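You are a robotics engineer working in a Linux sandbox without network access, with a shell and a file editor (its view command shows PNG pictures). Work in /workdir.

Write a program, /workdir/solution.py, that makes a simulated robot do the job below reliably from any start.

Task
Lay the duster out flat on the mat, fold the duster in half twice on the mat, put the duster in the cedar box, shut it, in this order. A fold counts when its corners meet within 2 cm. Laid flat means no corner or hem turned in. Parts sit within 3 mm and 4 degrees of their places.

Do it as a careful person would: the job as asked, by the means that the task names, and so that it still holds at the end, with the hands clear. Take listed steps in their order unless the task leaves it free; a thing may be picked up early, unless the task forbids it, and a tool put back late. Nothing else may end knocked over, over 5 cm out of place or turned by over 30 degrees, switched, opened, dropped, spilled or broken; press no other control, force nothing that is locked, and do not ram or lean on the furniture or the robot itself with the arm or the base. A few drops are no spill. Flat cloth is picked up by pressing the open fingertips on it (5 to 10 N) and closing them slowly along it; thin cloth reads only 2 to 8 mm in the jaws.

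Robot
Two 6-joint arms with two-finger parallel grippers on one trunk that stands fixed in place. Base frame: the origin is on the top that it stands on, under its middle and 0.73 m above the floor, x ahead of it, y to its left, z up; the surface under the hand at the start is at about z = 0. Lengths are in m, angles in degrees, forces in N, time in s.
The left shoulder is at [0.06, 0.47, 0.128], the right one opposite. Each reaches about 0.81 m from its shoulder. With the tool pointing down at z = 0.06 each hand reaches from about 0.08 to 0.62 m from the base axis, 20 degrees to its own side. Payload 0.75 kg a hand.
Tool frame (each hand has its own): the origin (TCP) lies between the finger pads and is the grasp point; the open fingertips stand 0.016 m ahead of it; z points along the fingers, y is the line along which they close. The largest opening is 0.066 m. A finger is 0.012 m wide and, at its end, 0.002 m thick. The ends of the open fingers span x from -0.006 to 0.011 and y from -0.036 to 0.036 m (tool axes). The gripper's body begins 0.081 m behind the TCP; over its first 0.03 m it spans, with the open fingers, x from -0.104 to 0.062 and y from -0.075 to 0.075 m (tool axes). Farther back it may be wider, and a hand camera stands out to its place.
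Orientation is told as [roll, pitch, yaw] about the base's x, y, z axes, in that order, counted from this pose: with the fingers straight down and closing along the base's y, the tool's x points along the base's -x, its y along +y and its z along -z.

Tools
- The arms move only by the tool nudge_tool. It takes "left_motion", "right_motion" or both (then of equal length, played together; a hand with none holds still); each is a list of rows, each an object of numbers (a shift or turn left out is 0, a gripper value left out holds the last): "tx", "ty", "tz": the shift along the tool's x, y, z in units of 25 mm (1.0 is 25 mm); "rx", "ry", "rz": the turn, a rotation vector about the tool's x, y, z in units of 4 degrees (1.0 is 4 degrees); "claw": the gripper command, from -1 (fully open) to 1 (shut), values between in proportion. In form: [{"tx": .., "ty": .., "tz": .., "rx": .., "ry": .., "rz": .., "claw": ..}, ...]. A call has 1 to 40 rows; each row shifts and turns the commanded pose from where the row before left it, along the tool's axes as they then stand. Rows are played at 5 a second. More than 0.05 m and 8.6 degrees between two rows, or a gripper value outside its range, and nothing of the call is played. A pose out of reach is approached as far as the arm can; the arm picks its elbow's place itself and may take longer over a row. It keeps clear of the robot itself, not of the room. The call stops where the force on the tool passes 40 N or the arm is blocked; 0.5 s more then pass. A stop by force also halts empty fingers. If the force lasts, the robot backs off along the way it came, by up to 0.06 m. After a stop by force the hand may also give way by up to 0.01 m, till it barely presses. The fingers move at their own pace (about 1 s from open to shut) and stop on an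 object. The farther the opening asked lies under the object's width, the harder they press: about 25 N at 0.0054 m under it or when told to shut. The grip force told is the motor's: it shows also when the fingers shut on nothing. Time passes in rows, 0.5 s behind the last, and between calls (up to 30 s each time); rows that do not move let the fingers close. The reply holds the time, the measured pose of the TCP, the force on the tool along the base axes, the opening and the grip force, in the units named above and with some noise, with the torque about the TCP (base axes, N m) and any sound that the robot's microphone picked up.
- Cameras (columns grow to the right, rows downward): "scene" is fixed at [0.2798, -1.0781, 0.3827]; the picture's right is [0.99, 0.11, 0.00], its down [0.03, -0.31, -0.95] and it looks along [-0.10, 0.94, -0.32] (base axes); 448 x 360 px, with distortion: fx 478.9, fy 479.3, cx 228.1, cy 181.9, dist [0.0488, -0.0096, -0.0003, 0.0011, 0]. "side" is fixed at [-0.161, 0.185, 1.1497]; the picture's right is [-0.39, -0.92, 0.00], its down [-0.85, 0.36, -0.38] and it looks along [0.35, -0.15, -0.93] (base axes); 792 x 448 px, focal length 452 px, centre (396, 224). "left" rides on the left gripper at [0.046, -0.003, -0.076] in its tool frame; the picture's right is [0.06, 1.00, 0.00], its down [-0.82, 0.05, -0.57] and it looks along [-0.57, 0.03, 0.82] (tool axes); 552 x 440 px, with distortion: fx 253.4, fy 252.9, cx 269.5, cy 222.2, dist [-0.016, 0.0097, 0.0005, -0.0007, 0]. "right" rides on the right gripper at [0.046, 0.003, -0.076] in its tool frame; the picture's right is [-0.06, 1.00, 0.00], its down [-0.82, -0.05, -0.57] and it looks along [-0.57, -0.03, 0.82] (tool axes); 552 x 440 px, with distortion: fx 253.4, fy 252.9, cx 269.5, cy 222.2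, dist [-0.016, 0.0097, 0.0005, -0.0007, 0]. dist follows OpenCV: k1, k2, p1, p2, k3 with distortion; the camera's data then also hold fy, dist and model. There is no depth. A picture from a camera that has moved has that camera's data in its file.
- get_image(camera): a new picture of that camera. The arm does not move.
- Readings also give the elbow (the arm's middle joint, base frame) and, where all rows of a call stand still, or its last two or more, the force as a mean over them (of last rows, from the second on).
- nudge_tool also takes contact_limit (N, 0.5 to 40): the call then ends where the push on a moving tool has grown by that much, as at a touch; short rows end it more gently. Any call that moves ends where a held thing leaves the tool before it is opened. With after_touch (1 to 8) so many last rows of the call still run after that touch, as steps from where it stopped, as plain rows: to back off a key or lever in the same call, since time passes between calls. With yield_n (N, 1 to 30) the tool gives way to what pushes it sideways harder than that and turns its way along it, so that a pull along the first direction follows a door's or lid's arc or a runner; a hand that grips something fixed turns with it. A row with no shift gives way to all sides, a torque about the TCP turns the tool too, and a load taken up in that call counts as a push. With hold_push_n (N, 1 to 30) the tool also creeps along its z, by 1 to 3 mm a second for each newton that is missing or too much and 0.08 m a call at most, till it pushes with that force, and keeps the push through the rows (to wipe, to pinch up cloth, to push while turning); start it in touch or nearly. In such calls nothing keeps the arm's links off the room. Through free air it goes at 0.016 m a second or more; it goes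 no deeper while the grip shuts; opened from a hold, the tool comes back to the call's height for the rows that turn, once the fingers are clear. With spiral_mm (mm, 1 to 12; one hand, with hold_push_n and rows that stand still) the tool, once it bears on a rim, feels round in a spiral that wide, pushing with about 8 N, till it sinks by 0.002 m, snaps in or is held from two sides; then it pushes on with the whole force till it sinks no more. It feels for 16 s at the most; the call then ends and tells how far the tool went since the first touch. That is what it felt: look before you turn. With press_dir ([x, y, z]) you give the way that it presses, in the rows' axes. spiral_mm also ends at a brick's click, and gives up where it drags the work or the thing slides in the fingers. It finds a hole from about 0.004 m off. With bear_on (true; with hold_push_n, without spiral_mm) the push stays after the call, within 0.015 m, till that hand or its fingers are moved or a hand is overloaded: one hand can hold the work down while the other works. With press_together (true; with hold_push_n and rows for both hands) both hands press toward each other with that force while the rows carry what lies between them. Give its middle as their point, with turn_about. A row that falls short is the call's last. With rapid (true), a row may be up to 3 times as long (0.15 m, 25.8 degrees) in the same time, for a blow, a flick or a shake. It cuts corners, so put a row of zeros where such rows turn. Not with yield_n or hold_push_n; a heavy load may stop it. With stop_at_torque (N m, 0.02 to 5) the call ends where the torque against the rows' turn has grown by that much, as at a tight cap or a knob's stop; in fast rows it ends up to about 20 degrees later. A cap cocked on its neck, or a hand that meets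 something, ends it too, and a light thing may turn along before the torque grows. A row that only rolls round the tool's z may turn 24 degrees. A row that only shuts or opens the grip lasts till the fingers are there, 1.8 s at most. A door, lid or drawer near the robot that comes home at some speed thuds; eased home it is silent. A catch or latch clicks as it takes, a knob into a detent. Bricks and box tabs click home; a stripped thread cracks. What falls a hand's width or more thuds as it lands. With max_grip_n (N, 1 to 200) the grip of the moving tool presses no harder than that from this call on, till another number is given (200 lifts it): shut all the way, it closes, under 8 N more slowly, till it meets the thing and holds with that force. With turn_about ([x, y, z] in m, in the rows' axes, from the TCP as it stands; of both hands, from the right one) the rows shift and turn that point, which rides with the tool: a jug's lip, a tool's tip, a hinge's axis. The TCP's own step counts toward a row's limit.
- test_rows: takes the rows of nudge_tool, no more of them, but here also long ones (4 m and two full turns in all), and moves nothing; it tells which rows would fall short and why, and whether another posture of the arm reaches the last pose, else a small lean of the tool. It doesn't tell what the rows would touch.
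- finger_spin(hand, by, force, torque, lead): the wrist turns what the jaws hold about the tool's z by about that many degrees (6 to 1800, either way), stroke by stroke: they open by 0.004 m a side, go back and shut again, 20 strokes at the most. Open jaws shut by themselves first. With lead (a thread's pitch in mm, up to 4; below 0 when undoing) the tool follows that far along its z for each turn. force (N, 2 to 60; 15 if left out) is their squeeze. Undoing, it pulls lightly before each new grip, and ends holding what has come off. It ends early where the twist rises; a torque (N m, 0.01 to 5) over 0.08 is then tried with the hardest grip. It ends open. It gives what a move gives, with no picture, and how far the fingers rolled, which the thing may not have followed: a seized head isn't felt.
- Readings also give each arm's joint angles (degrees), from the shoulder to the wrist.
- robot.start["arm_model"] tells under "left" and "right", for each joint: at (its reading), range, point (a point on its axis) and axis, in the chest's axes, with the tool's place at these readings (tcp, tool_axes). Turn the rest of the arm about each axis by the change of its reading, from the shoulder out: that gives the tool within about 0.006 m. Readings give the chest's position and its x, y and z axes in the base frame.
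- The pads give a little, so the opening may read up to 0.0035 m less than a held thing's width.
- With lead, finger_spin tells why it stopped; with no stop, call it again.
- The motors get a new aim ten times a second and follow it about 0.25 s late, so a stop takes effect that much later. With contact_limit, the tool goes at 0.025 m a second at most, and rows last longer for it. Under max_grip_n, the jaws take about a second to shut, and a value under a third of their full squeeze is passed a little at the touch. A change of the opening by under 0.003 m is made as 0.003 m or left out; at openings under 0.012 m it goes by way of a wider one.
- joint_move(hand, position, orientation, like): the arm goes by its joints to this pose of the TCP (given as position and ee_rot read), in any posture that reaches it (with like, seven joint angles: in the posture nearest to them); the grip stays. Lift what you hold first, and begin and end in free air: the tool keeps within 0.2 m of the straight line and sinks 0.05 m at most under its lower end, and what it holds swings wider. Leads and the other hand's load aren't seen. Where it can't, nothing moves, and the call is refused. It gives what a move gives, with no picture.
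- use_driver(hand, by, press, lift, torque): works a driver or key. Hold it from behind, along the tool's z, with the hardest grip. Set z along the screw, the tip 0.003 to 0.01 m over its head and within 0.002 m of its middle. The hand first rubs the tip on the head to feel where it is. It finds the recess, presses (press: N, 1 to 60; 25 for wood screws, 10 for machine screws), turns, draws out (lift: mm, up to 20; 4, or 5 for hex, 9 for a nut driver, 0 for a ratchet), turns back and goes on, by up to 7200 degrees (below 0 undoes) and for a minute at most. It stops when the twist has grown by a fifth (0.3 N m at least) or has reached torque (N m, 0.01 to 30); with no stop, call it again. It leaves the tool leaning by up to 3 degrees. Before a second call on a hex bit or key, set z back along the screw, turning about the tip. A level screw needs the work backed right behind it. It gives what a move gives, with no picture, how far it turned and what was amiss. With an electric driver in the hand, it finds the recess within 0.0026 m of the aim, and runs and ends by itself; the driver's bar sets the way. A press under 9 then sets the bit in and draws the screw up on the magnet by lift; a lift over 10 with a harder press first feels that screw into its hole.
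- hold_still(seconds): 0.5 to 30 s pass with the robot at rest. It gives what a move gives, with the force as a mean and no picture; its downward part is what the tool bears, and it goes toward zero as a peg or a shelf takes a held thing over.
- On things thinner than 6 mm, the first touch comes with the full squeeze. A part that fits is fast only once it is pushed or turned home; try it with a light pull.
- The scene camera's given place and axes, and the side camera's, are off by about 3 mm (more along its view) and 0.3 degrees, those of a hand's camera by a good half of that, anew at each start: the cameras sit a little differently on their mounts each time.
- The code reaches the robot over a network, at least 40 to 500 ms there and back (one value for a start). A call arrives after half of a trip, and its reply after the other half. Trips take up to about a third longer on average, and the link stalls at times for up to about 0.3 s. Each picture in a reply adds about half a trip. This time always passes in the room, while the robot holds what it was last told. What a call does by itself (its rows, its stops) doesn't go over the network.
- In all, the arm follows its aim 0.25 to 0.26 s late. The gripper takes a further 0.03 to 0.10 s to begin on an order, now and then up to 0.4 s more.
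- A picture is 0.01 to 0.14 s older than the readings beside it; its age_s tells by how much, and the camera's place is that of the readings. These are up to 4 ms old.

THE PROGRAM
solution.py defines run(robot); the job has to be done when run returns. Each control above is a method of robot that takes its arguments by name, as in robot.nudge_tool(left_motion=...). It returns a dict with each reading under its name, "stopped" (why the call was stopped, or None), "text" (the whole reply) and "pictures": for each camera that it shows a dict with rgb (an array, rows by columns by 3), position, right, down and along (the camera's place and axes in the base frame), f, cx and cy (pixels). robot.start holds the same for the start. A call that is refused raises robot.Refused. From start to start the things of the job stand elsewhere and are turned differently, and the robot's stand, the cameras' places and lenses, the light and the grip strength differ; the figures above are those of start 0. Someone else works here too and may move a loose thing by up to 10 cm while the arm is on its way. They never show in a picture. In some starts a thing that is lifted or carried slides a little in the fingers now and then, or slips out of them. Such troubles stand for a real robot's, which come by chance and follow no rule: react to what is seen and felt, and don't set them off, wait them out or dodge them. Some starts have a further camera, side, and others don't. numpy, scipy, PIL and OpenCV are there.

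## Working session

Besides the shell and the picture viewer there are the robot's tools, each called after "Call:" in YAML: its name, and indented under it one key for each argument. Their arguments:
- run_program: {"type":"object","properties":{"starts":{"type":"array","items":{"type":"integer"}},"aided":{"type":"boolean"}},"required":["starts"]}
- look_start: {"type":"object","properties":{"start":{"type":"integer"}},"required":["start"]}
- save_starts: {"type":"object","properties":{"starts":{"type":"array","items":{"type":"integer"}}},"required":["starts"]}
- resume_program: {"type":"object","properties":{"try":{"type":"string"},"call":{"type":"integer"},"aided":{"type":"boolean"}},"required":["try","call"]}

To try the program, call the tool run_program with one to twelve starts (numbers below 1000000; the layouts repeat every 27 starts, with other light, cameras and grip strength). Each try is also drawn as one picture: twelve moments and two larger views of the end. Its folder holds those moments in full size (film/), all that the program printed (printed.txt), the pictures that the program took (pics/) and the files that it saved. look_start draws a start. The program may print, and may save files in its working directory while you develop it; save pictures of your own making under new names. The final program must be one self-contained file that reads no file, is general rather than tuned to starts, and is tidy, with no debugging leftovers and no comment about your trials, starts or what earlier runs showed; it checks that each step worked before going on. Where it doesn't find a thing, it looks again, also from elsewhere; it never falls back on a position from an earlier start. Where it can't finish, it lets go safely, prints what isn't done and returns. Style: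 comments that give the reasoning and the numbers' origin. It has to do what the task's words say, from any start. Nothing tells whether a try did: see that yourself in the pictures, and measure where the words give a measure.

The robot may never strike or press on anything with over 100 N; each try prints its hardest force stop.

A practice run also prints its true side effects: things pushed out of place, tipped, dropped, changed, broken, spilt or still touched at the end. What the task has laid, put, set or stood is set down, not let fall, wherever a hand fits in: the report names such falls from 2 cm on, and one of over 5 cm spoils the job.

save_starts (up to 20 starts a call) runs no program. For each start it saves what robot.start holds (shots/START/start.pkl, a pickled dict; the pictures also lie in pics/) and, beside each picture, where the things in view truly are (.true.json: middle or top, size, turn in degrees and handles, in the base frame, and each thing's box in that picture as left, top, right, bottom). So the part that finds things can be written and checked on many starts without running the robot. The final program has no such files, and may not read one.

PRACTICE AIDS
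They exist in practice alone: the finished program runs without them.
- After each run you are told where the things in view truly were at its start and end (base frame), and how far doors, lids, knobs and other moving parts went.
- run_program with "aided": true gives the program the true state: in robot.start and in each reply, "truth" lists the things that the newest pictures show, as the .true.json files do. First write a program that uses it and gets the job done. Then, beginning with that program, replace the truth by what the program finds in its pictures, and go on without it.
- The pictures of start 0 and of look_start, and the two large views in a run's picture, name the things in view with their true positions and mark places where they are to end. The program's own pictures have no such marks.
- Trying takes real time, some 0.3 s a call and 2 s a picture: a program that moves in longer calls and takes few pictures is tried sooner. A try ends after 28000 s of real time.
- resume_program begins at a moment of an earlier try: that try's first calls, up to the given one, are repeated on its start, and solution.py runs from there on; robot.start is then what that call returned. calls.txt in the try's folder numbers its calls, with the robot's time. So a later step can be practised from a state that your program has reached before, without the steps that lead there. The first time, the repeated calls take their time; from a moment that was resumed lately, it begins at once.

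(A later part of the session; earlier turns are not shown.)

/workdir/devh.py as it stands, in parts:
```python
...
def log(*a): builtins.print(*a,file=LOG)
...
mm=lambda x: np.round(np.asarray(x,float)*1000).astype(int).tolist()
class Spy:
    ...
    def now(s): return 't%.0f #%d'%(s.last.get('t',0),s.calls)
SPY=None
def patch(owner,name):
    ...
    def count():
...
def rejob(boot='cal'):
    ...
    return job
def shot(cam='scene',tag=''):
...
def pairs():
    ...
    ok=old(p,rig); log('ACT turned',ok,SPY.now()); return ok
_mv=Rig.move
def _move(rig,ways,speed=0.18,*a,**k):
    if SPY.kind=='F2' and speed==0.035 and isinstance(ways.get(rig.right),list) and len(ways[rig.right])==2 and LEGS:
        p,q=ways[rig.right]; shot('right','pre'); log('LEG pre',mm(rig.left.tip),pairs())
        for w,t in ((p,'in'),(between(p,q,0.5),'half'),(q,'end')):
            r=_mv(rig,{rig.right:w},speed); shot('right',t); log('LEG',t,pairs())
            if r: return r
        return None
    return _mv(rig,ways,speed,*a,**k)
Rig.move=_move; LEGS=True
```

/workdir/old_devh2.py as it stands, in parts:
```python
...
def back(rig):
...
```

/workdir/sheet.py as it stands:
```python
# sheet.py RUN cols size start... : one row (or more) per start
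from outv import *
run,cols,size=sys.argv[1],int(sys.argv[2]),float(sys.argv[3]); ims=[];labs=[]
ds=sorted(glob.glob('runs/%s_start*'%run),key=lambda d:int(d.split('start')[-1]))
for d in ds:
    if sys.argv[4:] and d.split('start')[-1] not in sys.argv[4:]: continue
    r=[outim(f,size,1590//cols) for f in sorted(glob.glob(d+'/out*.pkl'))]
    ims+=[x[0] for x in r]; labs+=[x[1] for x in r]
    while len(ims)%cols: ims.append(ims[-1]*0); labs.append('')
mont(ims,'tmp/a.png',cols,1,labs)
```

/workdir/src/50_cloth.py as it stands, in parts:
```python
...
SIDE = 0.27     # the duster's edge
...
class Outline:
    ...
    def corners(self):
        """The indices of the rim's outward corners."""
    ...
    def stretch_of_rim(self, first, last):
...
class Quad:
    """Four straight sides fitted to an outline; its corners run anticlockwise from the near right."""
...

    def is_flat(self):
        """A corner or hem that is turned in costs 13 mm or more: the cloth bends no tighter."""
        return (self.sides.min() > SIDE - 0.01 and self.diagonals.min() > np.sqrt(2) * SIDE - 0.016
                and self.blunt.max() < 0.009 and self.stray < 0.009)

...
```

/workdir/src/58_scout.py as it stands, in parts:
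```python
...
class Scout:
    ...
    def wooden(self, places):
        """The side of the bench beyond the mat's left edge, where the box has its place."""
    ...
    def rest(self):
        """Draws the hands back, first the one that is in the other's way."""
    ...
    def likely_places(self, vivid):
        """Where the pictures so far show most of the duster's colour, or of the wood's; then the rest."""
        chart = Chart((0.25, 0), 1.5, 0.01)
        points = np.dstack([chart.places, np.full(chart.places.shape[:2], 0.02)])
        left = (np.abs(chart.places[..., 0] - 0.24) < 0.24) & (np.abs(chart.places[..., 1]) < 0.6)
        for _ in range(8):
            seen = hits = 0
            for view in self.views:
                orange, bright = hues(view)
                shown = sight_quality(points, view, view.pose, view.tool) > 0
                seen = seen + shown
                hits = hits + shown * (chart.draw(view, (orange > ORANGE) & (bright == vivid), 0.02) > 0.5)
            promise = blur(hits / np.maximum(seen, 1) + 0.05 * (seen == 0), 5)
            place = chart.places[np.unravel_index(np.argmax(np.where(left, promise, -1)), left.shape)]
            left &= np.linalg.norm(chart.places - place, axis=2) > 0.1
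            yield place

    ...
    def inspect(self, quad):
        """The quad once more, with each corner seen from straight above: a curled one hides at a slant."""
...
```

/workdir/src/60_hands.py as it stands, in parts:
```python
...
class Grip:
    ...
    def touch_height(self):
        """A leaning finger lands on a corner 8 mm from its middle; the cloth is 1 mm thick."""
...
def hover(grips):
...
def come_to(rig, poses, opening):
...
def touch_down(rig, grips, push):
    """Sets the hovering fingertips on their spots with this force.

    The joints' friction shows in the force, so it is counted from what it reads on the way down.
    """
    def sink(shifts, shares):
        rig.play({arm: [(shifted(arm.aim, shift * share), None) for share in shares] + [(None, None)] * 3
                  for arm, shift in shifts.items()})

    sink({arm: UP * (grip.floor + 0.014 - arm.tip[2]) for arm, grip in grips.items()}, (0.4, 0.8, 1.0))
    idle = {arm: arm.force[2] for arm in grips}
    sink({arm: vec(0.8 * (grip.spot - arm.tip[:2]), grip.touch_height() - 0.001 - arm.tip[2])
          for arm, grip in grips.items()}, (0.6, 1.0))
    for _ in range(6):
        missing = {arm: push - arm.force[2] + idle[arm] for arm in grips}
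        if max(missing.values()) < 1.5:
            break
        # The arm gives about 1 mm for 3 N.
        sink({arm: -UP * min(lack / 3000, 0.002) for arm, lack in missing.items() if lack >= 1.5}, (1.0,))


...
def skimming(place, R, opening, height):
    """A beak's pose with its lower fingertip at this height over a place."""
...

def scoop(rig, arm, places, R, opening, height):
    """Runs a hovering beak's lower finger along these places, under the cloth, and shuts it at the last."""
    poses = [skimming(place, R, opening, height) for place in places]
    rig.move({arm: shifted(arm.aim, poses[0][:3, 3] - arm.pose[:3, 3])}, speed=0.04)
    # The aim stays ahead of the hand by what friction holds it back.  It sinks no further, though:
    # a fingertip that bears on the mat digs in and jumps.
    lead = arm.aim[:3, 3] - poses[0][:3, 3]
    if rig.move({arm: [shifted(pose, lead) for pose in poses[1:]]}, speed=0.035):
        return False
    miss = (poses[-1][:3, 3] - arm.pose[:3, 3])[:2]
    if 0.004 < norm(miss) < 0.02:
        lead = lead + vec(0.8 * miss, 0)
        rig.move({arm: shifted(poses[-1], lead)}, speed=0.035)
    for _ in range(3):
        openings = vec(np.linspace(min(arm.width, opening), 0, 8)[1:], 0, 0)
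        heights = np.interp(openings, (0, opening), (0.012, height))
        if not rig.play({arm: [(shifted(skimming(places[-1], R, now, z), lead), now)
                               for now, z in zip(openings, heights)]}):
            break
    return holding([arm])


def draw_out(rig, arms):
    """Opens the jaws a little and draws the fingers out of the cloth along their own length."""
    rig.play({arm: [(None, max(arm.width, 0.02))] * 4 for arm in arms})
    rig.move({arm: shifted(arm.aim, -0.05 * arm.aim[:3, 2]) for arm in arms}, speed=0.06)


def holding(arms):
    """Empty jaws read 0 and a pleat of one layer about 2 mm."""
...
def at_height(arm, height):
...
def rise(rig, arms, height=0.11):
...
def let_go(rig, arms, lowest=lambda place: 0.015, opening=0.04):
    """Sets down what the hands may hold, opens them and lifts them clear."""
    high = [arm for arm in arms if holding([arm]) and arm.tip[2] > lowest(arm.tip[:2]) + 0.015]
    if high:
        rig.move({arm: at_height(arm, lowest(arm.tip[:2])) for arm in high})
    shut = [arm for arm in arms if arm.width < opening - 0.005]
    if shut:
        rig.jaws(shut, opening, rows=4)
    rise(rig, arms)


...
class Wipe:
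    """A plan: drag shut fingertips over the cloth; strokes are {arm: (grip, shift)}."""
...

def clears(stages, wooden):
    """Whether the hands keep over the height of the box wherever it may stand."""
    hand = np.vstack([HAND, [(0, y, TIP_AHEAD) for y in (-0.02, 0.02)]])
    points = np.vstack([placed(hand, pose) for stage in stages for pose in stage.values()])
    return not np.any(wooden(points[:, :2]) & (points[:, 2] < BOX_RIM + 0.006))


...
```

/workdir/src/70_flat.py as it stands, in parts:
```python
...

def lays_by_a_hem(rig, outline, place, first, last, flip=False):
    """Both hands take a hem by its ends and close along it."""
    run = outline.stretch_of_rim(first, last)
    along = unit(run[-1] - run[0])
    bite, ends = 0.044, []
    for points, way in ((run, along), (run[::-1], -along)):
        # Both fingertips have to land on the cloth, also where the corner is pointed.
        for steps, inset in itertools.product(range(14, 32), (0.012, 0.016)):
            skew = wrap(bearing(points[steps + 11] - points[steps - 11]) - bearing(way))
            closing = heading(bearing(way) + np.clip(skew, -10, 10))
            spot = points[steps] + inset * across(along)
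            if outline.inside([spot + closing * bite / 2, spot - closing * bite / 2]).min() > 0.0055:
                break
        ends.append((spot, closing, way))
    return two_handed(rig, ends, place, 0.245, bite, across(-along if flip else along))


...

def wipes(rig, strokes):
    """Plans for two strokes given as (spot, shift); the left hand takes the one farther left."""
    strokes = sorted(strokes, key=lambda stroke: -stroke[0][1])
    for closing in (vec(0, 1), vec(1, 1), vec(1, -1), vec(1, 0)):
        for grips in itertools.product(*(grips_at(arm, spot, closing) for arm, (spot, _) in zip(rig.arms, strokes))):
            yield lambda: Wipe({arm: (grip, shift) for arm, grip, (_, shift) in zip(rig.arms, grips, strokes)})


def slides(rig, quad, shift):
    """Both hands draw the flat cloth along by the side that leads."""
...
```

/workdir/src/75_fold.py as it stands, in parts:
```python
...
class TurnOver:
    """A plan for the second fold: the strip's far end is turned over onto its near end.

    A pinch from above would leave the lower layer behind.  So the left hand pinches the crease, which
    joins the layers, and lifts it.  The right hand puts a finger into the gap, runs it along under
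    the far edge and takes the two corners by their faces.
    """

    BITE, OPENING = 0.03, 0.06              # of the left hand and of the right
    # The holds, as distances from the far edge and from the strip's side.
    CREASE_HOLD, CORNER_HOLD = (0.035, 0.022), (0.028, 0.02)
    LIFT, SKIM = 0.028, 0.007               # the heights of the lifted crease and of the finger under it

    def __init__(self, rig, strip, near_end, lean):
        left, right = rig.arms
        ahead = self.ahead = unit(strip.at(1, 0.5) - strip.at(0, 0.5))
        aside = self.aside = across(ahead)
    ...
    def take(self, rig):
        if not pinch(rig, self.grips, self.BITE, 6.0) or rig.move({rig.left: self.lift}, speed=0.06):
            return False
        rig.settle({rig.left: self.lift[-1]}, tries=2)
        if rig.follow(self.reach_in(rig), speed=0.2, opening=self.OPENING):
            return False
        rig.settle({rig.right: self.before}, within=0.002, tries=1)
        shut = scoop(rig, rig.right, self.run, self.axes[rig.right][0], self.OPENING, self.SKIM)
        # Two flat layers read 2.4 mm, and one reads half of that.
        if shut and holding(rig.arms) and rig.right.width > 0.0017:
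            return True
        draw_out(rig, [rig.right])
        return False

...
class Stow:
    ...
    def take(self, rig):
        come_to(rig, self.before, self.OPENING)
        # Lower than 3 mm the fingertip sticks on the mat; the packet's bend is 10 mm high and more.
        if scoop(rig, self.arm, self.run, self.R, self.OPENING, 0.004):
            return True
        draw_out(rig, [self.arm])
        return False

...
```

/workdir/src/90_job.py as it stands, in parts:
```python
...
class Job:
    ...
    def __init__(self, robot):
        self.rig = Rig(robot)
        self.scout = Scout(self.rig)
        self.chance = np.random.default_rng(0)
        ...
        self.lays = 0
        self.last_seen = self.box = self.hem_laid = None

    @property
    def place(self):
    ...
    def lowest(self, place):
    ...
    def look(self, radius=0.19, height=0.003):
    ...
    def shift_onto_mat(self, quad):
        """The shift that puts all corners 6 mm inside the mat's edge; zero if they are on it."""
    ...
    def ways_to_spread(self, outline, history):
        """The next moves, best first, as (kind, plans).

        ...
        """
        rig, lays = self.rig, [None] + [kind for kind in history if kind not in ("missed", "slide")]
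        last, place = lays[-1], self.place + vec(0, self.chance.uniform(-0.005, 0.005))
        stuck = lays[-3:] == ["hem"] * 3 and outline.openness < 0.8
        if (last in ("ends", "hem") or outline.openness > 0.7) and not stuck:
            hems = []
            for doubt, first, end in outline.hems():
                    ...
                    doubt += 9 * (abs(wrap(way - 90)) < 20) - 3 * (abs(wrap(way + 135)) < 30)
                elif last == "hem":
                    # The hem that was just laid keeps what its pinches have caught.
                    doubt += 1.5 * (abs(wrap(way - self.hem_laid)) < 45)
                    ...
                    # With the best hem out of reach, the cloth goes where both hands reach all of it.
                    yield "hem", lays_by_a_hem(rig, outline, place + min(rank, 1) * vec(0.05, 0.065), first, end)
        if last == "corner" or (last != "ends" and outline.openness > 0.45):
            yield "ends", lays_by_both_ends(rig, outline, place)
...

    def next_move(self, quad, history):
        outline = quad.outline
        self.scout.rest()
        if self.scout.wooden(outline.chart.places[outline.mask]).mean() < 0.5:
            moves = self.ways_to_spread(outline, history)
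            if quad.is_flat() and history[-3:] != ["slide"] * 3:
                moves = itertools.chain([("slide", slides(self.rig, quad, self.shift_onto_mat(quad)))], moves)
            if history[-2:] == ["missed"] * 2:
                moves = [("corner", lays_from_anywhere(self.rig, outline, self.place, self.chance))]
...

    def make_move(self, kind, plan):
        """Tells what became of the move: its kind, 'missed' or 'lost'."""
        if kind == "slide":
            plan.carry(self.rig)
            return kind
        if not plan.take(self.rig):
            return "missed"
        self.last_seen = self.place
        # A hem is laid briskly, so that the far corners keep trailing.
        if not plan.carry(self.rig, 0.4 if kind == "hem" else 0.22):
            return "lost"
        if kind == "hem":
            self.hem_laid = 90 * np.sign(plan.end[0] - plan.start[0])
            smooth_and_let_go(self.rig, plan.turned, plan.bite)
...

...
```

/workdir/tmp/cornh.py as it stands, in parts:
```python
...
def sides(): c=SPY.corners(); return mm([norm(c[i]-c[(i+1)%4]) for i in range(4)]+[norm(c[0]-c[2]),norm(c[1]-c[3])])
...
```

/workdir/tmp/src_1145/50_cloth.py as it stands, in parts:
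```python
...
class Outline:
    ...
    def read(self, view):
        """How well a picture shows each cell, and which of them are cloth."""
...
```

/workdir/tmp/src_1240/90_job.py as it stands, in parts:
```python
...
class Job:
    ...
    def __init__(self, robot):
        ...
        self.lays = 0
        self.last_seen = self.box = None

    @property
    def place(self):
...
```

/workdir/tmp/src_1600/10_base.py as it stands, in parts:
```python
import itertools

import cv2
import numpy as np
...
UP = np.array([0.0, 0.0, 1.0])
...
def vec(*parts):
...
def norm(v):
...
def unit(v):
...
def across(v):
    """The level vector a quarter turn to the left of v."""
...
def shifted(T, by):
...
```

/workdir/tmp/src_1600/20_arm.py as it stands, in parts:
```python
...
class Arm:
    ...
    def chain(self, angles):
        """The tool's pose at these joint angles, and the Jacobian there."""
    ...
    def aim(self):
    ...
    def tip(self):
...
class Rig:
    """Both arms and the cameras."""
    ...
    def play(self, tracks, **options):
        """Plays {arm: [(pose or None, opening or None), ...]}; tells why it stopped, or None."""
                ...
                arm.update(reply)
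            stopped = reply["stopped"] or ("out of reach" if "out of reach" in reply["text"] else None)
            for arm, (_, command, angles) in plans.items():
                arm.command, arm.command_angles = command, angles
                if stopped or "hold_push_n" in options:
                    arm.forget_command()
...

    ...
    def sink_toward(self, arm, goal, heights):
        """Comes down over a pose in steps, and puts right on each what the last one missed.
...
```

```bash
cd /workdir && cp -r src tmp/src_1710 && python3 - <<'EOF'
import re
def sub(f,a,b):
    s=open(f).read(); assert s.count(a)==1,(f,a,s.count(a)); open(f,'w').write(s.replace(a,b))
H='src/60_hands.py'
sub(H,'''    for _ in range(6):
        missing = {arm: push - arm.force[2] + idle[arm] for arm in grips}
        if max(missing.values()) < 1.5:
            break
        # The arm gives about 1 mm for 3 N.
        sink({arm: -UP * min(lack / 3000, 0.002) for arm, lack in missing.items() if lack >= 1.5}, (1.0,))
''','''    for _ in range(8):
        # The arm gives about 1 mm for 3 N; close to its shoulder it is twice as stiff.
        missing = {arm: push - arm.force[2] + idle[arm] for arm in grips}
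        shifts = {arm: -UP * np.clip(lack / 3000, -0.001, 0.0016) for arm, lack in missing.items()
                  if not -6 < lack < 1.5}
        if not shifts:
            break
        sink(shifts, (1.0,))
''')
s=open(H).read()
a=s.index('def scoop('); b=s.index('def draw_out(')
s=s[:a]+'''def scoop(rig, arm, places, openings, R, height):
    """Runs a hovering beak's lower finger along these places, under the cloth, and shuts it at the last.

    Each leg of the run has its own opening.
    """
    first = skimming(places[0], R, openings[0], height)
    rig.move({arm: shifted(arm.aim, first[:3, 3] - arm.pose[:3, 3])}, speed=0.04)
    # The aim stays ahead of the hand by what friction holds it back.  It sinks no further, though:
    # a fingertip that bears on the mat digs in and jumps.
    lead = arm.aim[:3, 3] - first[:3, 3]
    for place, opening, then in zip(places[1:], openings, [*openings[1:], 0.0]):
        pose = skimming(place, R, opening, height)
        if rig.move({arm: shifted(pose, lead)}, speed=0.035):
            return False
        miss = (pose[:3, 3] - arm.pose[:3, 3])[:2]
        if 0.004 < norm(miss) < 0.02:
            lead = lead + vec(0.8 * miss, 0)
            rig.move({arm: shifted(pose, lead)}, speed=0.035)
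        for _ in range(3 * (then < opening)):
            steps = vec(np.linspace(min(arm.width, opening), then, 8)[1:], then, then)
            heights = np.interp(steps, (0, opening), (height if then else 0.012, height))
            if not rig.play({arm: [(shifted(skimming(place, R, now, z), lead), now) for now, z in zip(steps, heights)]}):
                break
    return holding([arm])


'''+s[b:]
open(H,'w').write(s)
sub(H,'''    """Sets down what the hands may hold, opens them and lifts them clear."""
    high = [arm for arm in arms if holding([arm]) and arm.tip[2] > lowest(arm.tip[:2]) + 0.015]
    if high:
        rig.move({arm: at_height(arm, lowest(arm.tip[:2])) for arm in high})
''','''    """Sets down what the hands may hold, opens them and lifts them clear.

    Fingers that still press are eased off first: opening, they would dig in.
    """
    over = {arm: arm.tip[2] - lowest(arm.tip[:2]) for arm in arms}
    off = [arm for arm in arms if arm.tip[2] < 0.007 or (holding([arm]) and over[arm] > 0.015)]
    if off:
        rig.move({arm: at_height(arm, lowest(arm.tip[:2])) for arm in off})
''')
sub(H,'''def clears(stages, wooden):''','''class Brush(Wipe):
    """A plan: the hand without a shift holds the cloth down, and the other one passes just over it."""

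    def carry(self, rig):
        holder, arm = sorted(self.grips, key=lambda arm: norm(self.shifts[arm]))
        come_to(rig, hover(self.grips), 0.0)
        touch_down(rig, {holder: self.grips[holder]}, 3.5)
        grip = self.grips[arm]
        rig.sink_toward(arm, grip.pose(grip.touch_height() + 0.002), (0.008, 0.0))
        rig.move({arm: shifted(arm.aim, self.shifts[arm])}, speed=0.04)
        rise(rig, self.grips)


def clears(stages, wooden):''')
F='src/70_flat.py'
sub(F,'''def lays_by_a_hem(rig, outline, place, first, last, flip=False):
    """Both hands take a hem by its ends and close along it."""
    run = outline.stretch_of_rim(first, last)
    along = unit(run[-1] - run[0])
    bite, ends = 0.044, []
    for points, way in ((run, along), (run[::-1], -along)):
        # Both fingertips have to land on the cloth, also where the corner is pointed.
        for steps, inset in itertools.product(range(14, 32), (0.012, 0.016)):
''','''def lays_by_a_hem(rig, outline, place, first, last, flip, deep):
    """Both hands take a hem by its ends and close along it; with 'flip' they lay it the other side up.

    Right at the edge a pinch takes all layers.  A deep one, farther in, takes the uppermost alone.
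    """
    run = outline.stretch_of_rim(first, last)
    along = unit(run[-1] - run[0])
    bite, insets, ends = 0.036 if deep else 0.044, (0.026, 0.02) if deep else (0.012, 0.016), []
    for points, way in ((run, along), (run[::-1], -along)):
        # Both fingertips have to land on the cloth, also where the corner is pointed.
        for steps, inset in itertools.product(range(20 if deep else 14, 32), insets):
''')
sub(F,'''        ends.append((spot, closing, way))
''','''        ends.append((spot, closing, way * (not deep)))
''')
sub(F,'''def wipes(rig, strokes):''','''def wipes(rig, strokes, plan=Wipe):''')
sub(F,'''            yield lambda: Wipe({arm''','''            yield lambda: plan({arm''')
s=open(F).read()
s+='''

def brushes(rig, quad, index):
    """A corner that has curled over onto the cloth stays so when the cloth hangs: it is brushed outward."""
    corner = quad.corners[index]
    inward = unit(quad.middle - corner)
    way = 0.025 + 2 * quad.blunt[index]
    for far, aside in ((0.26, 0), (0.19, 0.1), (0.19, -0.1)):
        yield from wipes(rig, [(corner + way * inward, -way * inward),
                               (corner + far * inward + aside * across(inward), vec(0, 0))], Brush)
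'''
open(F,'w').write(s)
D='src/75_fold.py'
sub(D,'BITE, OPENING = 0.03, 0.06              # of the left hand and of the right','BITE, OPENING, NARROW = 0.03, 0.06, 0.06              # of the left hand and of the right')
sub(D,'scoop(rig, rig.right, self.run, self.axes[rig.right][0], self.OPENING, self.SKIM)','scoop(rig, rig.right, self.run, (self.OPENING, self.NARROW), self.axes[rig.right][0], self.SKIM)')
sub(D,'scoop(rig, self.arm, self.run, self.R, self.OPENING, 0.004)','scoop(rig, self.arm, self.run, [self.OPENING], self.R, 0.004)')
J='src/90_job.py'
sub(J,'''        self.last_seen = self.box = self.hem_laid = None
''','''        self.last_seen = self.box = self.hem_laid = None
        self.brushed = []                   # where corners have been brushed since the last lay
''')
sub(J,'''        rig, lays = self.rig, [None] + [kind for kind in history if kind not in ("missed", "slide")]
        last, place = lays[-1], self.place + vec(0, self.chance.uniform(-0.005, 0.005))
        stuck = lays[-3:] == ["hem"] * 3 and outline.openness < 0.8
        if (last in ("ends", "hem") or outline.openness > 0.7) and not stuck:
''','''        rig, lays = self.rig, [None] + [kind for kind in history if kind not in ("missed", "slide", "brush")]
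        last, place = lays[-1], self.place + vec(0, self.chance.uniform(-0.005, 0.005))
        stuck = lays[-3:] == ["hem"] * 3 and outline.openness < 0.8
        deep = last == "hem" and outline.openness < 0.62
        # A corner that neither brushing nor a further lay has opened is curled under the cloth.
        flip = [kind for kind, _ in itertools.groupby(history) if kind != "missed"][-3:] == ["brush", "hem", "brush"]
        if (last in ("ends", "hem") or outline.openness > 0.7) and not stuck:
''')
sub(J,'''                elif last == "hem":
''','''                elif last in ("hem", "flip"):
''')
sub(J,'''                    yield "hem", lays_by_a_hem(rig, outline, place + min(rank, 1) * vec(0.05, 0.065), first, end)
''','''                    goal = place + min(rank, 1) * vec(0.05, 0.065)
                    yield "flip" if flip else "hem", lays_by_a_hem(rig, outline, goal, first, end, flip, deep)
''')
sub(J,'''    def next_move(self, quad, history):
        outline = quad.outline
        self.scout.rest()
        if self.scout.wooden(outline.chart.places[outline.mask]).mean() < 0.5:
            moves = self.ways_to_spread(outline, history)
            if quad.is_flat() and history[-3:] != ["slide"] * 3:
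                moves = itertools.chain([("slide", slides(self.rig, quad, self.shift_onto_mat(quad)))], moves)
''','''    def ways_to_finish(self, quad, history):
        """The moves for a cloth that lies open but for a corner, or flat but over the mat's edge."""
        if quad.is_flat() and history[-3:] != ["slide"] * 3:
            yield "slide", slides(self.rig, quad, self.shift_onto_mat(quad))
        for index in np.argsort(-quad.blunt):
            corner = quad.corners[index]
            if quad.is_open() and quad.blunt[index] > 0.008 and all(norm(corner - done) > 0.05 for done in self.brushed):
                self.brushed.append(corner)
                yield "brush", brushes(self.rig, quad, index)

    def next_move(self, quad, history):
        outline = quad.outline
        self.scout.rest()
        if self.scout.wooden(outline.chart.places[outline.mask]).mean() < 0.5:
            moves = itertools.chain(self.ways_to_finish(quad, history), self.ways_to_spread(outline, history))
''')
sub(J,'''        if kind == "slide":
            plan.carry(self.rig)
            return kind
''','''        if kind in ("slide", "brush"):
            plan.carry(self.rig)
            return kind
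''')
sub(J,'''        self.last_seen = self.place
        # A hem is laid briskly, so that the far corners keep trailing.
        if not plan.carry(self.rig, 0.4 if kind == "hem" else 0.22):
            return "lost"
        if kind == "hem":
''','''        self.last_seen, self.brushed = self.place, []
        # A hem is laid briskly, so that the far corners keep trailing.
        if not plan.carry(self.rig, 0.4 if kind in ("hem", "flip") else 0.22):
            return "lost"
        if kind in ("hem", "flip"):
''')
sub('src/50_cloth.py','''    def is_flat(self):''','''    def is_open(self):
        """Whether the cloth lies at its full size, whatever its corners do."""
        return self.sides.min() > SIDE - 0.016 and self.blunt.max() < 0.05

    def is_flat(self):''')
s=open('devh.py').read()
a=s.index('_mv=Rig.move')
s=s[:a]+'''_mv=Rig.move
def _move(rig,ways,speed=0.18,*a,**k):
    r=_mv(rig,ways,speed,*a,**k)
    if SPY.kind=='F2' and speed==0.035 and LEGS: shot('right','leg'); log('LEG',mm(rig.left.tip),mm(rig.right.tip),pairs())
    return r
Rig.move=_move; LEGS=True
@patch(Brush,'carry')
def _(old,p,rig): old(p,rig); log('ACT',SPY.kind,SPY.now())
'''
open('devh.py','w').write(s)
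EOF
cat > exp.py <<'EOF'
def main():
    job=rejob(); rig=job.rig; SPY.kind='x'
    job.last_seen=vec(0.21,-0.14); history=['hem','brush','hem']
    for _ in range(5):
        q=Quad(job.look())
        if q.is_flat():
            q=job.scout.inspect(q)
            if q.is_flat(): break
        move=job.next_move(q,history); history.append(job.make_move(*move)); job.let_go()
    else: Quad(job.look())
EOF
python3 build.py 99 devh.py exp.py
```

```text
(no output)
```

Call:
resume_program:
  try: "060_start34"
  call: 205
  aided: true

```text
start 34: the program ran to its end; ended at 445 s after 28 calls; force stops 0; side effects: none; picture: runs/079_start34/film.png
truly, at the start (base frame, m): duster middle [0.351, -0.476, 0.016], its own corners [[0.375, -0.588, 0.01], [0.303, -0.555, 0.001], [0.333, -0.337, 0.002], [0.419, -0.521, 0.001]], 33% lying open; mat top [0.158, -0.131, 0.0], turned 90.0 degrees; duster box top [0.288, 0.204, 0.017], turned -180.0 degrees; cedar lid middle [0.063, 0.204, 0.027], turned -90.0 degrees; cedar box middle [0.288, 0.204, 0.035], turned -90.0 degrees; cedar box job board middle [0.183, 0.204, 0.006], turned -90.0 degrees
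truly, at the end (base frame, m): duster middle [0.23, -0.163, 0.001], its own corners [[0.097, -0.294, 0.001], [0.091, -0.026, 0.002], [0.362, -0.033, 0.005], [0.334, -0.271, 0.001]], 95% lying open; mat top [0.158, -0.131, 0.0], turned 90.0 degrees; duster box top [0.288, 0.204, 0.017], turned -180.0 degrees; cedar lid middle [0.063, 0.204, 0.027], turned -90.0 degrees; cedar box middle [0.288, 0.204, 0.035], turned -90.0 degrees; cedar box job board middle [0.183, 0.204, 0.006], turned -90.0 degrees
```

```bash
cd /workdir; cut -c1-260 runs/079_start34/log.txt
```

```text
 #1 look 1 left 
 #2 look 2 right 
 #4 t404.4 r 7 [0.0947, -0.1504, 0.3146] [0.1, 11.9, -0.9] F [2.9, 10.8, 7.0] w 0.0657 0.1   
 #5 look 3 right 
 #7 t408.3 r 7 [0.2198, 0.0031, 0.2474] [0.8, 11.6, -0.9] F [-7.8, -17.8, -9.1] w 0.0657 0.2   
 #8 look 4 right 
QUAD 1 x t408 #8 open 1.02 mid [204, -141] sides [273, 274, 271, 273] diag [388, 383] blunt [1, 27, 2, 2] tip [106, 169, 93, 93] stray 19 true sides [272, 275, 243, 246] diag [392, 337] open 0.99 top 0.007 z[1, 1, 5, 2]
HEMS [(0.5, 266, -90), (0.6, 274, -179), (2.7, 231, 90), (2.9, 234, 0)]
 #9 t411.8 r 9 [0.2723, -0.2632, 0.2156] [3.0, -0.2, 47.9] F [7.4, 7.0, 3.6] w 0.0657 0.1   
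PLAN Brush tried 1 tests 1 cpu 0.1 0
 #11 t415.6 l 12 [0.1586, -0.0895, 0.0518] [-0.2, -2.4, 1.2] F [0.0, -4.1, 4.2] w 0.0 17.3   
 #11 t415.6 r 12 [0.2872, -0.2151, 0.0514] [2.4, 1.1, -3.0] F [1.7, 0.2, 4.1] w 0.0 16.0   
 #12 t416.9 l 2 [0.1582, -0.0888, 0.0432] [0.5, -1.8, 1.3] F [-3.0, 21.3, -1.7] w 0.0 16.1   
 #12 t416.9 r 2 [0.2843, -0.2163, 0.0452] [1.3, 1.4, -3.5] F [-1.0, -1.2, 1.6] w 0.0 15.9   
 #13 t419.0 l 6 [0.1588, -0.0916, 0.0372] [0.0, -1.9, 1.4] F [0.43, -3.91, 4.57] w 0.0 16.5   
 #14 t421.0 l 5 [0.1589, -0.0926, 0.019] [-0.1, -1.8, 1.4] F [0.69, -5.55, 7.11] w 0.0 16.9   
 #15 t422.8 r 5 [0.2831, -0.2174, 0.03] [1.4, 1.2, -3.6] F [1.85, 1.32, 4.51] w 0.0 16.6   
 #16 t424.7 r 5 [0.2845, -0.2162, 0.0205] [1.4, 1.1, -3.6] F [1.12, 1.28, 4.86] w 0.0 16.4   
 #17 t428.0 r 12 [0.3321, -0.2648, 0.0182] [1.5, 1.4, -2.3] F [-10.6, -1.1, 5.1] w 0.0 16.6   
 #18 t430.2 l 6 [0.1589, -0.089, 0.1121] [-0.7, -1.9, 2.0] F [0.1, 3.1, -6.4] w 0.0 16.4   
 #18 t430.2 r 6 [0.3368, -0.2755, 0.1178] [0.8, 2.3, -2.7] F [0.0, 0.7, -6.9] w 0.0 16.5   
ACT brush t430 #18
 #19 t432.5 l 4 [0.1582, -0.0906, 0.114] [-1.4, -2.0, 2.0] F [4.76, -27.45, 2.55] w 0.04 0.0   
 #19 t432.5 r 4 [0.3372, -0.276, 0.1196] [0.9, 2.2, -2.6] F [2.15, 2.35, -5.57] w 0.04 0.1   
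 #20 t433.8 l 2 [0.1582, -0.0905, 0.1142] [-1.4, -2.0, 2.0] F [5.12, -28.57, 3.07] w 0.04 0.1   
 #23 t438.0 l 11 [0.2706, 0.2779, 0.2189] [1.8, -0.1, -48.5] F [6.6, -6.3, 3.9] w 0.066 0.0   
 #23 t438.0 r 11 [0.0843, -0.1503, 0.311] [-0.5, 11.9, -1.2] F [0.6, 0.7, -5.6] w 0.066 0.0   
 #24 look 5 right 
 #26 t441.3 r 5 [0.1859, -0.2263, 0.3171] [1.1, 11.7, -1.0] F [5.4, 9.3, 5.4] w 0.066 0.0   
 #27 look 6 right 
QUAD 2 brush t441 #27 open 0.97 mid [227, -166] sides [262, 264, 268, 266] diag [358, 391] blunt [4, 22, 3, 6] tip [105, 152, 94, 105] stray 15 true sides [268, 271, 240, 238] diag [372, 345] open 0.95 top 0.007 z[1, 1, 5, 2]
HEMS [(0.6, 268, 177), (0.6, 263, -89), (3.1, 226, -3), (3.1, 226, 90)]
 #28 t444.8 r 9 [0.2718, -0.2634, 0.2145] [2.9, -0.1, 47.9] F [7.0, 7.3, 3.2] w 0.066 0.0   
CRASH Traceback (most recent call last):
  File "solution.py", line 2143, in run
    try: main()
         ~~~~^^
  File "solution.py", line 2194, in main
    move=job.next_move(q,history); history.append(job.make_move(*move)); job.let_go()
  File "solution.py", line 2065, in <lambda>
    old=getattr(owner,name); setattr(owner,name,lambda *a,**k: f(old,*a,**k)); return f
                                                               ~^^^^^^^^^^^^
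  File "solution.py", line 2082, in _
    kind,plan=old(job,q,*a); SPY.kind=kind; return kind,plan
              ~~~^^^^^^^^^^
  File "solution.py", line 1867, in next_move
    for kind, makers in moves:
                        ^^^^^
  File "solution.py", line 1839, in ways_to_spread
    doubt += 1.5 * (abs(wrap(way - self.hem_laid)) < 45)
                             ~~~~^~~~~~~~~~~~~~~
TypeError: unsupported operand type(s) for -: 'float' and 'NoneType'

END t445 #28
```

```bash
cd /workdir && python3 - <<'EOF'
def sub(f,a,b):
    s=open(f).read(); assert s.count(a)==1,(f,a,s.count(a)); open(f,'w').write(s.replace(a,b))
H='src/60_hands.py'
sub(H,'touch_down(rig, {holder: self.grips[holder]}, 3.5)','touch_down(rig, {holder: self.grips[holder]}, 7.0)')
sub(H,'grip.pose(grip.touch_height() + 0.002)','grip.pose(grip.touch_height() + 0.005)')
sub('src/90_job.py','''        self.last_seen = self.box = self.hem_laid = None
''','''        self.last_seen = self.box = None
        self.hem_laid = 0.0                 # the bearing of the hem that was laid last
''')
EOF
cat > exp.py <<'EOF'
def main():
    job=rejob(); rig=job.rig; SPY.kind='x'; job.hem_laid=-90
    job.last_seen=vec(0.21,-0.14); history=['hem','brush','hem','brush']; job.brushed=[vec(0.34,-0.28)]
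    for _ in range(4):
        q=Quad(job.look())
        if q.is_flat():
            q=job.scout.inspect(q)
            if q.is_flat(): break
        move=job.next_move(q,history); history.append(job.make_move(*move)); job.let_go()
    else: Quad(job.look())
EOF
python3 build.py 99 devh.py exp.py
```

```text
(no output)
```

Call:
resume_program:
  try: "060_start34"
  call: 205
  aided: true

```text
start 34: the program ran to its end; ended at 417 s after 11 calls; force stops 0; side effects: none; picture: runs/080_start34/film.png
truly, at the start (base frame, m): duster middle [0.351, -0.476, 0.016], its own corners [[0.375, -0.588, 0.01], [0.303, -0.555, 0.001], [0.333, -0.337, 0.002], [0.419, -0.521, 0.001]], 33% lying open; mat top [0.158, -0.131, 0.0], turned 90.0 degrees; duster box top [0.288, 0.204, 0.017], turned -180.0 degrees; cedar lid middle [0.063, 0.204, 0.027], turned -90.0 degrees; cedar box middle [0.288, 0.204, 0.035], turned -90.0 degrees; cedar box job board middle [0.183, 0.204, 0.006], turned -90.0 degrees
truly, at the end (base frame, m): duster middle [0.205, -0.137, 0.001], its own corners [[0.066, -0.276, 0.001], [0.067, -0.004, 0.002], [0.342, 0.002, 0.005], [0.309, -0.239, 0.001]], 99% lying open; mat top [0.158, -0.131, 0.0], turned 90.0 degrees; duster box top [0.288, 0.204, 0.017], turned -180.0 degrees; cedar lid middle [0.063, 0.204, 0.027], turned -90.0 degrees; cedar box middle [0.288, 0.204, 0.035], turned -90.0 degrees; cedar box job board middle [0.183, 0.204, 0.006], turned -90.0 degrees; boot studs job board middle [0.429, 0.029, -0.325], turned -90.0 degrees
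```

```bash
cd /workdir; grep -v "^ #" runs/080_start34/log.txt | cut -c1-260; python3 sheet.py 080 5 0.45
```

```text
QUAD 1 x t408 #8 open 1.02 mid [204, -141] sides [273, 274, 271, 272] diag [388, 383] blunt [1, 28, 2, 2] tip [105, 169, 93, 93] stray 19 true sides [272, 275, 243, 246] diag [392, 337] open 0.99 top 0.007 z[1, 1, 5, 2]
HEMS [(0.4, 273, -179), (0.5, 266, -90), (2.7, 231, 90), (2.9, 232, 0)]
PLAN Lay tried 4 tests 1 cpu 1.3 [86, -148]
TROUBLE a hand was stopped on its way: out of reach t417 #11
CRASH Traceback (most recent call last):
  File "solution.py", line 2144, in run
    try: main()
         ~~~~^^
  File "solution.py", line 2195, in main
    move=job.next_move(q,history); history.append(job.make_move(*move)); job.let_go()
                                                  ~~~~~~~~~~~~~^^^^^^^
  File "solution.py", line 2066, in <lambda>
    old=getattr(owner,name); setattr(owner,name,lambda *a,**k: f(old,*a,**k)); return f
                                                               ~^^^^^^^^^^^^
  File "solution.py", line 2104, in _
    try: return old(job,*a)
                ~~~^^^^^^^^
  File "solution.py", line 1882, in make_move
    if not plan.take(self.rig):
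           ~~~~~~~~~^^^^^^^^^^
  File "solution.py", line 2066, in <lambda>
    old=getattr(owner,name); setattr(owner,name,lambda *a,**k: f(old,*a,**k)); return f
                                                               ~^^^^^^^^^^^^
  File "solution.py", line 2099, in _
    ok=old(p,rig,*a)
  File "solution.py", line 1335, in take
    return pinch(rig, self.grips, self.bite, push)
  File "solution.py", line 2150, in pinch
    ok=_pinch(rig,grips,bite,push)
  File "solution.py", line 1192, in pinch
    come_to(rig, hover(grips), bite)
    ~~~~~~~^^^^^^^^^^^^^^^^^^^^^^^^^
  File "solution.py", line 1163, in come_to
    raise Trouble(f"a hand was stopped on its way: {stopped}")
<run_path>.Trouble: a hand was stopped on its way: out of reach

END t417 #11
```

```bash
cd /workdir && cut -c1-400 runs/080_start34/log.txt | sed -n 8,16p; tail -5 runs/080_start34/calls.txt | cut -c1-600; ls runs/080_start34
```

```text
HEMS [(0.4, 273, -179), (0.5, 266, -90), (2.7, 231, 90), (2.9, 232, 0)]
 #9 t411.8 r 9 [0.2719, -0.2627, 0.2154] [3.0, -0.1, 48.3] F [7.3, 7.0, 3.7] w 0.0657 0.1   
PLAN Lay tried 4 tests 1 cpu 1.3 [86, -148]
 #11 t416.7 l 11 [0.0918, -0.0056, 0.0557] [1.9, -25.3, -88.0] F [-0.9, -2.6, 4.4] w 0.044 0.2   ["left hand out of reach, approached as far as the arm can: row 11 (row 11: the arm would meet the robot's body; short by 0.006 m and 0.0 degrees)"]
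 #11 t416.7 r 11 [0.3158, -0.0189, 0.0528] [2.3, -26.6, 86.4] F [1.4, 1.0, 4.0] w 0.0437 0.1   ["left hand out of reach, approached as far as the arm can: row 11 (row 11: the arm would meet the robot's body; short by 0.006 m and 0.0 degrees)"]
TROUBLE a hand was stopped on its way: out of reach t417 #11
CRASH Traceback (most recent call last):
  File "solution.py", line 2144, in run
    try: main()
212 408.3 s nudge_tool
213 408.7 s get_image
214 411.8 s nudge_tool
215 413.5 s test_rows
216 416.7 s nudge_tool
calls.txt
film
film.png
log.txt
look001.pkl
look002.pkl
look003.pkl
look004.pkl
out001.pkl
pics
printed.txt
solution.py
```

```bash
cd /workdir && cat runs/0[4-8]*/log.txt | grep -v " test " | grep -o "hand out of reach.*" | sed 's/[0-9]\+/N/g' | sort | uniq -c | sort -rn | head; cat runs/0[4-8]*/log.txt | grep -v " test " | grep -o "short by.*degrees" | head -30; cat runs/06*/log.txt | grep " test " | cut -d' ' -f4- | sed 's/[0-9]\+/N/g' | cut -c1-200 | sort | uniq -c | sort -rn | head
```

```text
     10 hand out of reach, approached as far as the arm can: row N (row N: the arm is stretched; short by N.N m and N.N degrees)', 'right hand out of reach, approached as far as the arm can: row N (row N: joint N at its end (N is at the shoulder); short by N.N m and N.N degrees)']
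      4 hand out of reach, approached as far as the arm can: row N (row N: the arm would meet the robot's body; short by N.N m and N.N degrees)"]
      4 hand out of reach, approached as far as the arm can: row N (row N: the arm is stretched; short by N.N m and N.N degrees)']
      2 hand out of reach, approached as far as the arm can: row N (row N: the arm would meet the other arm; short by N.N m and N.N degrees)']
short by 0.009 m and 0.0 degrees
short by 0.009 m and 0.0 degrees
short by 0.01 m and 3.0 degrees
short by 0.007 m and 1.0 degrees
short by 0.006 m and 1.0 degrees
short by 0.01 m and 2.0 degrees
short by 0.007 m and 0.0 degrees
short by 0.007 m and 0.0 degrees
short by 0.035 m and 0.0 degrees)', 'right hand out of reach, approached as far as the arm can: row 1 (row 1: joint 5 at its end (1 is at the shoulder); short by 0.008 m and 0.0 degrees
short by 0.035 m and 0.0 degrees)', 'right hand out of reach, approached as far as the arm can: row 1 (row 1: joint 5 at its end (1 is at the shoulder); short by 0.008 m and 0.0 degrees
short by 0.047 m and 0.0 degrees)', 'right hand out of reach, approached as far as the arm can: row 1 (row 1: joint 5 at its end (1 is at the shoulder); short by 0.047 m and 0.0 degrees
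short by 0.047 m and 0.0 degrees)', 'right hand out of reach, approached as far as the arm can: row 1 (row 1: joint 5 at its end (1 is at the shoulder); short by 0.047 m and 0.0 degrees
short by 0.038 m and 0.0 degrees)', 'right hand out of reach, approached as far as the arm can: row 1 (row 1: joint 5 at its end (1 is at the shoulder); short by 0.038 m and 0.0 degrees
short by 0.038 m and 0.0 degrees)', 'right hand out of reach, approached as far as the arm can: row 1 (row 1: joint 5 at its end (1 is at the shoulder); short by 0.038 m and 0.0 degrees
short by 0.067 m and 0.0 degrees)', 'right hand out of reach, approached as far as the arm can: row 1 (row 1: joint 5 at its end (1 is at the shoulder); short by 0.068 m and 0.0 degrees
short by 0.067 m and 0.0 degrees)', 'right hand out of reach, approached as far as the arm can: row 1 (row 1: joint 5 at its end (1 is at the shoulder); short by 0.068 m and 0.0 degrees
short by 0.058 m and 0.0 degrees)', 'right hand out of reach, approached as far as the arm can: row 1 (row 1: joint 5 at its end (1 is at the shoulder); short by 0.06 m and 0.0 degrees
short by 0.058 m and 0.0 degrees)', 'right hand out of reach, approached as far as the arm can: row 1 (row 1: joint 5 at its end (1 is at the shoulder); short by 0.06 m and 0.0 degrees
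short by 0.006 m and 0.0 degrees
short by 0.006 m and 0.0 degrees
      2 left hand would fall short: row N, N, N, N, N (row N: the arm would meet the robot's body; short by N.N m and N.N degrees; another posture of the arm reaches the last pose)
      1 right hand would fall short: row N, N, N, N, N, N, N, N (row N: joint N at its end (N is at the shoulder); short by N.N m and N.N degrees; another posture of the arm reaches the last pose)
      1 right hand would fall short: row N, N, N, N, N, N, N (row N: joint N at its end (N is at the shoulder); short by N.N m and N.N degrees; another posture of the arm reaches the last pose)
      1 right hand would fall short: row N (row N: the arm would meet the robot's body; short by N.N m and N.N degrees; another posture of the arm reaches the last pose)
      1 left hand would fall short: row N, N, N, N (row N: the arm would meet the robot's body; short by N.N m and N.N degrees; another posture of the arm reaches the last pose)
```

```bash
cd /workdir && python3 - <<'EOF'
def sub(f,a,b):
    s=open(f).read(); assert s.count(a)==1,(f,a,s.count(a)); open(f,'w').write(s.replace(a,b))
sub('src/10_base.py','import itertools\n','import itertools\nimport re\n')
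sub('src/20_arm.py','''            stopped = reply["stopped"] or ("out of reach" if "out of reach" in reply["text"] else None)
''','''            # Near the mast the robot may hold a hand back by a few millimetres, which cloth forgives.
            short = [float(way) + 0.001 * float(turn)
                     for way, turn in re.findall(r"short by ([\\d.]+) m and ([\\d.]+) degrees", reply["text"])]
            stopped = reply["stopped"] or ("out of reach" if max(short, default=0) > 0.011 else None)
''')
sub('src/20_arm.py','''if stopped or "hold_push_n" in options:''','''if stopped or short or "hold_push_n" in options:''')
EOF
python3 build.py 99 devh.py exp.py
```

```text
(no output)
```

Call:
resume_program:
  try: "060_start34"
  call: 205
  aided: true

```text
start 34: the program ran to its end; ended at 631 s after 126 calls; force stops 0; side effects: none; picture: runs/081_start34/film.png
truly, at the start (base frame, m): duster middle [0.351, -0.476, 0.016], its own corners [[0.375, -0.588, 0.01], [0.303, -0.555, 0.001], [0.333, -0.337, 0.002], [0.419, -0.521, 0.001]], 33% lying open; mat top [0.158, -0.131, 0.0], turned 90.0 degrees; duster box top [0.288, 0.204, 0.017], turned -180.0 degrees; cedar lid middle [0.063, 0.204, 0.027], turned -90.0 degrees; cedar box middle [0.288, 0.204, 0.035], turned -90.0 degrees; cedar box job board middle [0.183, 0.204, 0.006], turned -90.0 degrees
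truly, at the end (base frame, m): duster middle [0.288, -0.149, 0.002], its own corners [[0.432, -0.282, 0.005], [0.42, -0.009, 0.001], [0.146, -0.022, 0.001], [0.167, -0.278, 0.022]], 99% lying open; mat top [0.158, -0.131, 0.0], turned 90.0 degrees; duster box top [0.288, 0.204, 0.017], turned -180.0 degrees; cedar lid middle [0.063, 0.204, 0.027], turned -90.0 degrees; cedar box middle [0.288, 0.204, 0.035], turned -90.0 degrees; cedar box job board middle [0.183, 0.204, 0.006], turned -90.0 degrees
```

```bash
cd /workdir; grep -v "^ #" runs/081_start34/log.txt | cut -c1-260; python3 sheet.py 081 5 0.45
```

```text
QUAD 1 x t408 #8 open 1.02 mid [204, -141] sides [273, 274, 271, 273] diag [388, 383] blunt [1, 27, 3, 2] tip [105, 164, 105, 93] stray 19 true sides [272, 275, 243, 246] diag [392, 337] open 0.99 top 0.007 z[1, 1, 5, 2]
HEMS [(0.5, 266, -90), (0.5, 270, -179), (2.7, 232, 90), (2.9, 232, 0)]
PLAN Lay tried 4 tests 1 cpu 1.3 [86, -148]
ACT flip missed [0, 37] t442 #23
QUAD 2 flip-m t460 #33 open 1.00 mid [201, -141] sides [275, 271, 265, 269] diag [381, 382] blunt [1, 30, 8, 3] tip [105, 178, 87, 96] stray 20 true sides [268, 264, 239, 246] diag [382, 336] open 0.97 top 0.01 z[1, 1, 3, 2]
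HEMS [(0.7, 262, -88), (2.5, 237, 1), (2.9, 234, -175), (3.5, 226, 94)]
PLAN Lay tried 27 tests 22 cpu 11.4 [401, -151]
ACT flip True [28, 28] t511 #66
QUAD 3 flip t526 #77 open 0.84 mid [310, -133] sides [237, 263, 218, 278] diag [351, 355] blunt [28, 6, 6, 5] tip [160, 116, 126, 105] stray 19 true sides [260, 174, 256, 192] diag [341, 289] open 0.81 top 0.024 z[24, 4, 4, 1]
HEMS [(2.0, 246, 88), (2.8, 237, -96), (3.2, 214, 171), (4.7, 197, 0)]
PLAN Lay tried 18 tests 1 cpu 0.6 [86, -154]
ACT hem True [28, 22] t565 #91
QUAD 4 hem t581 #102 open 0.97 mid [209, -161] sides [263, 268, 270, 263] diag [365, 386] blunt [7, 3, 3, 5] tip [134, 105, 117, 115] stray 16 true sides [272, 275, 261, 249] diag [386, 361] open 0.95 top 0.021 z[21, 3, 1, 1]
HEMS [(0.7, 263, 89), (0.9, 267, 178), (1.8, 250, -87), (6.2, 266, -80)]
PLAN Lay tried 1 tests 1 cpu 0.7 [416, -154]
ACT hem True [34, 28] t615 #115
QUAD 5 hem t630 #126 open 1.03 mid [286, -153] sides [276, 277, 268, 270] diag [382, 389] blunt [14, 3, 2, 5] tip [141, 115, 115, 116] stray 10 true sides [273, 274, 257, 265] diag [387, 369] open 0.99 top 0.022 z[22, 5, 1, 1]
END t630 #126
```

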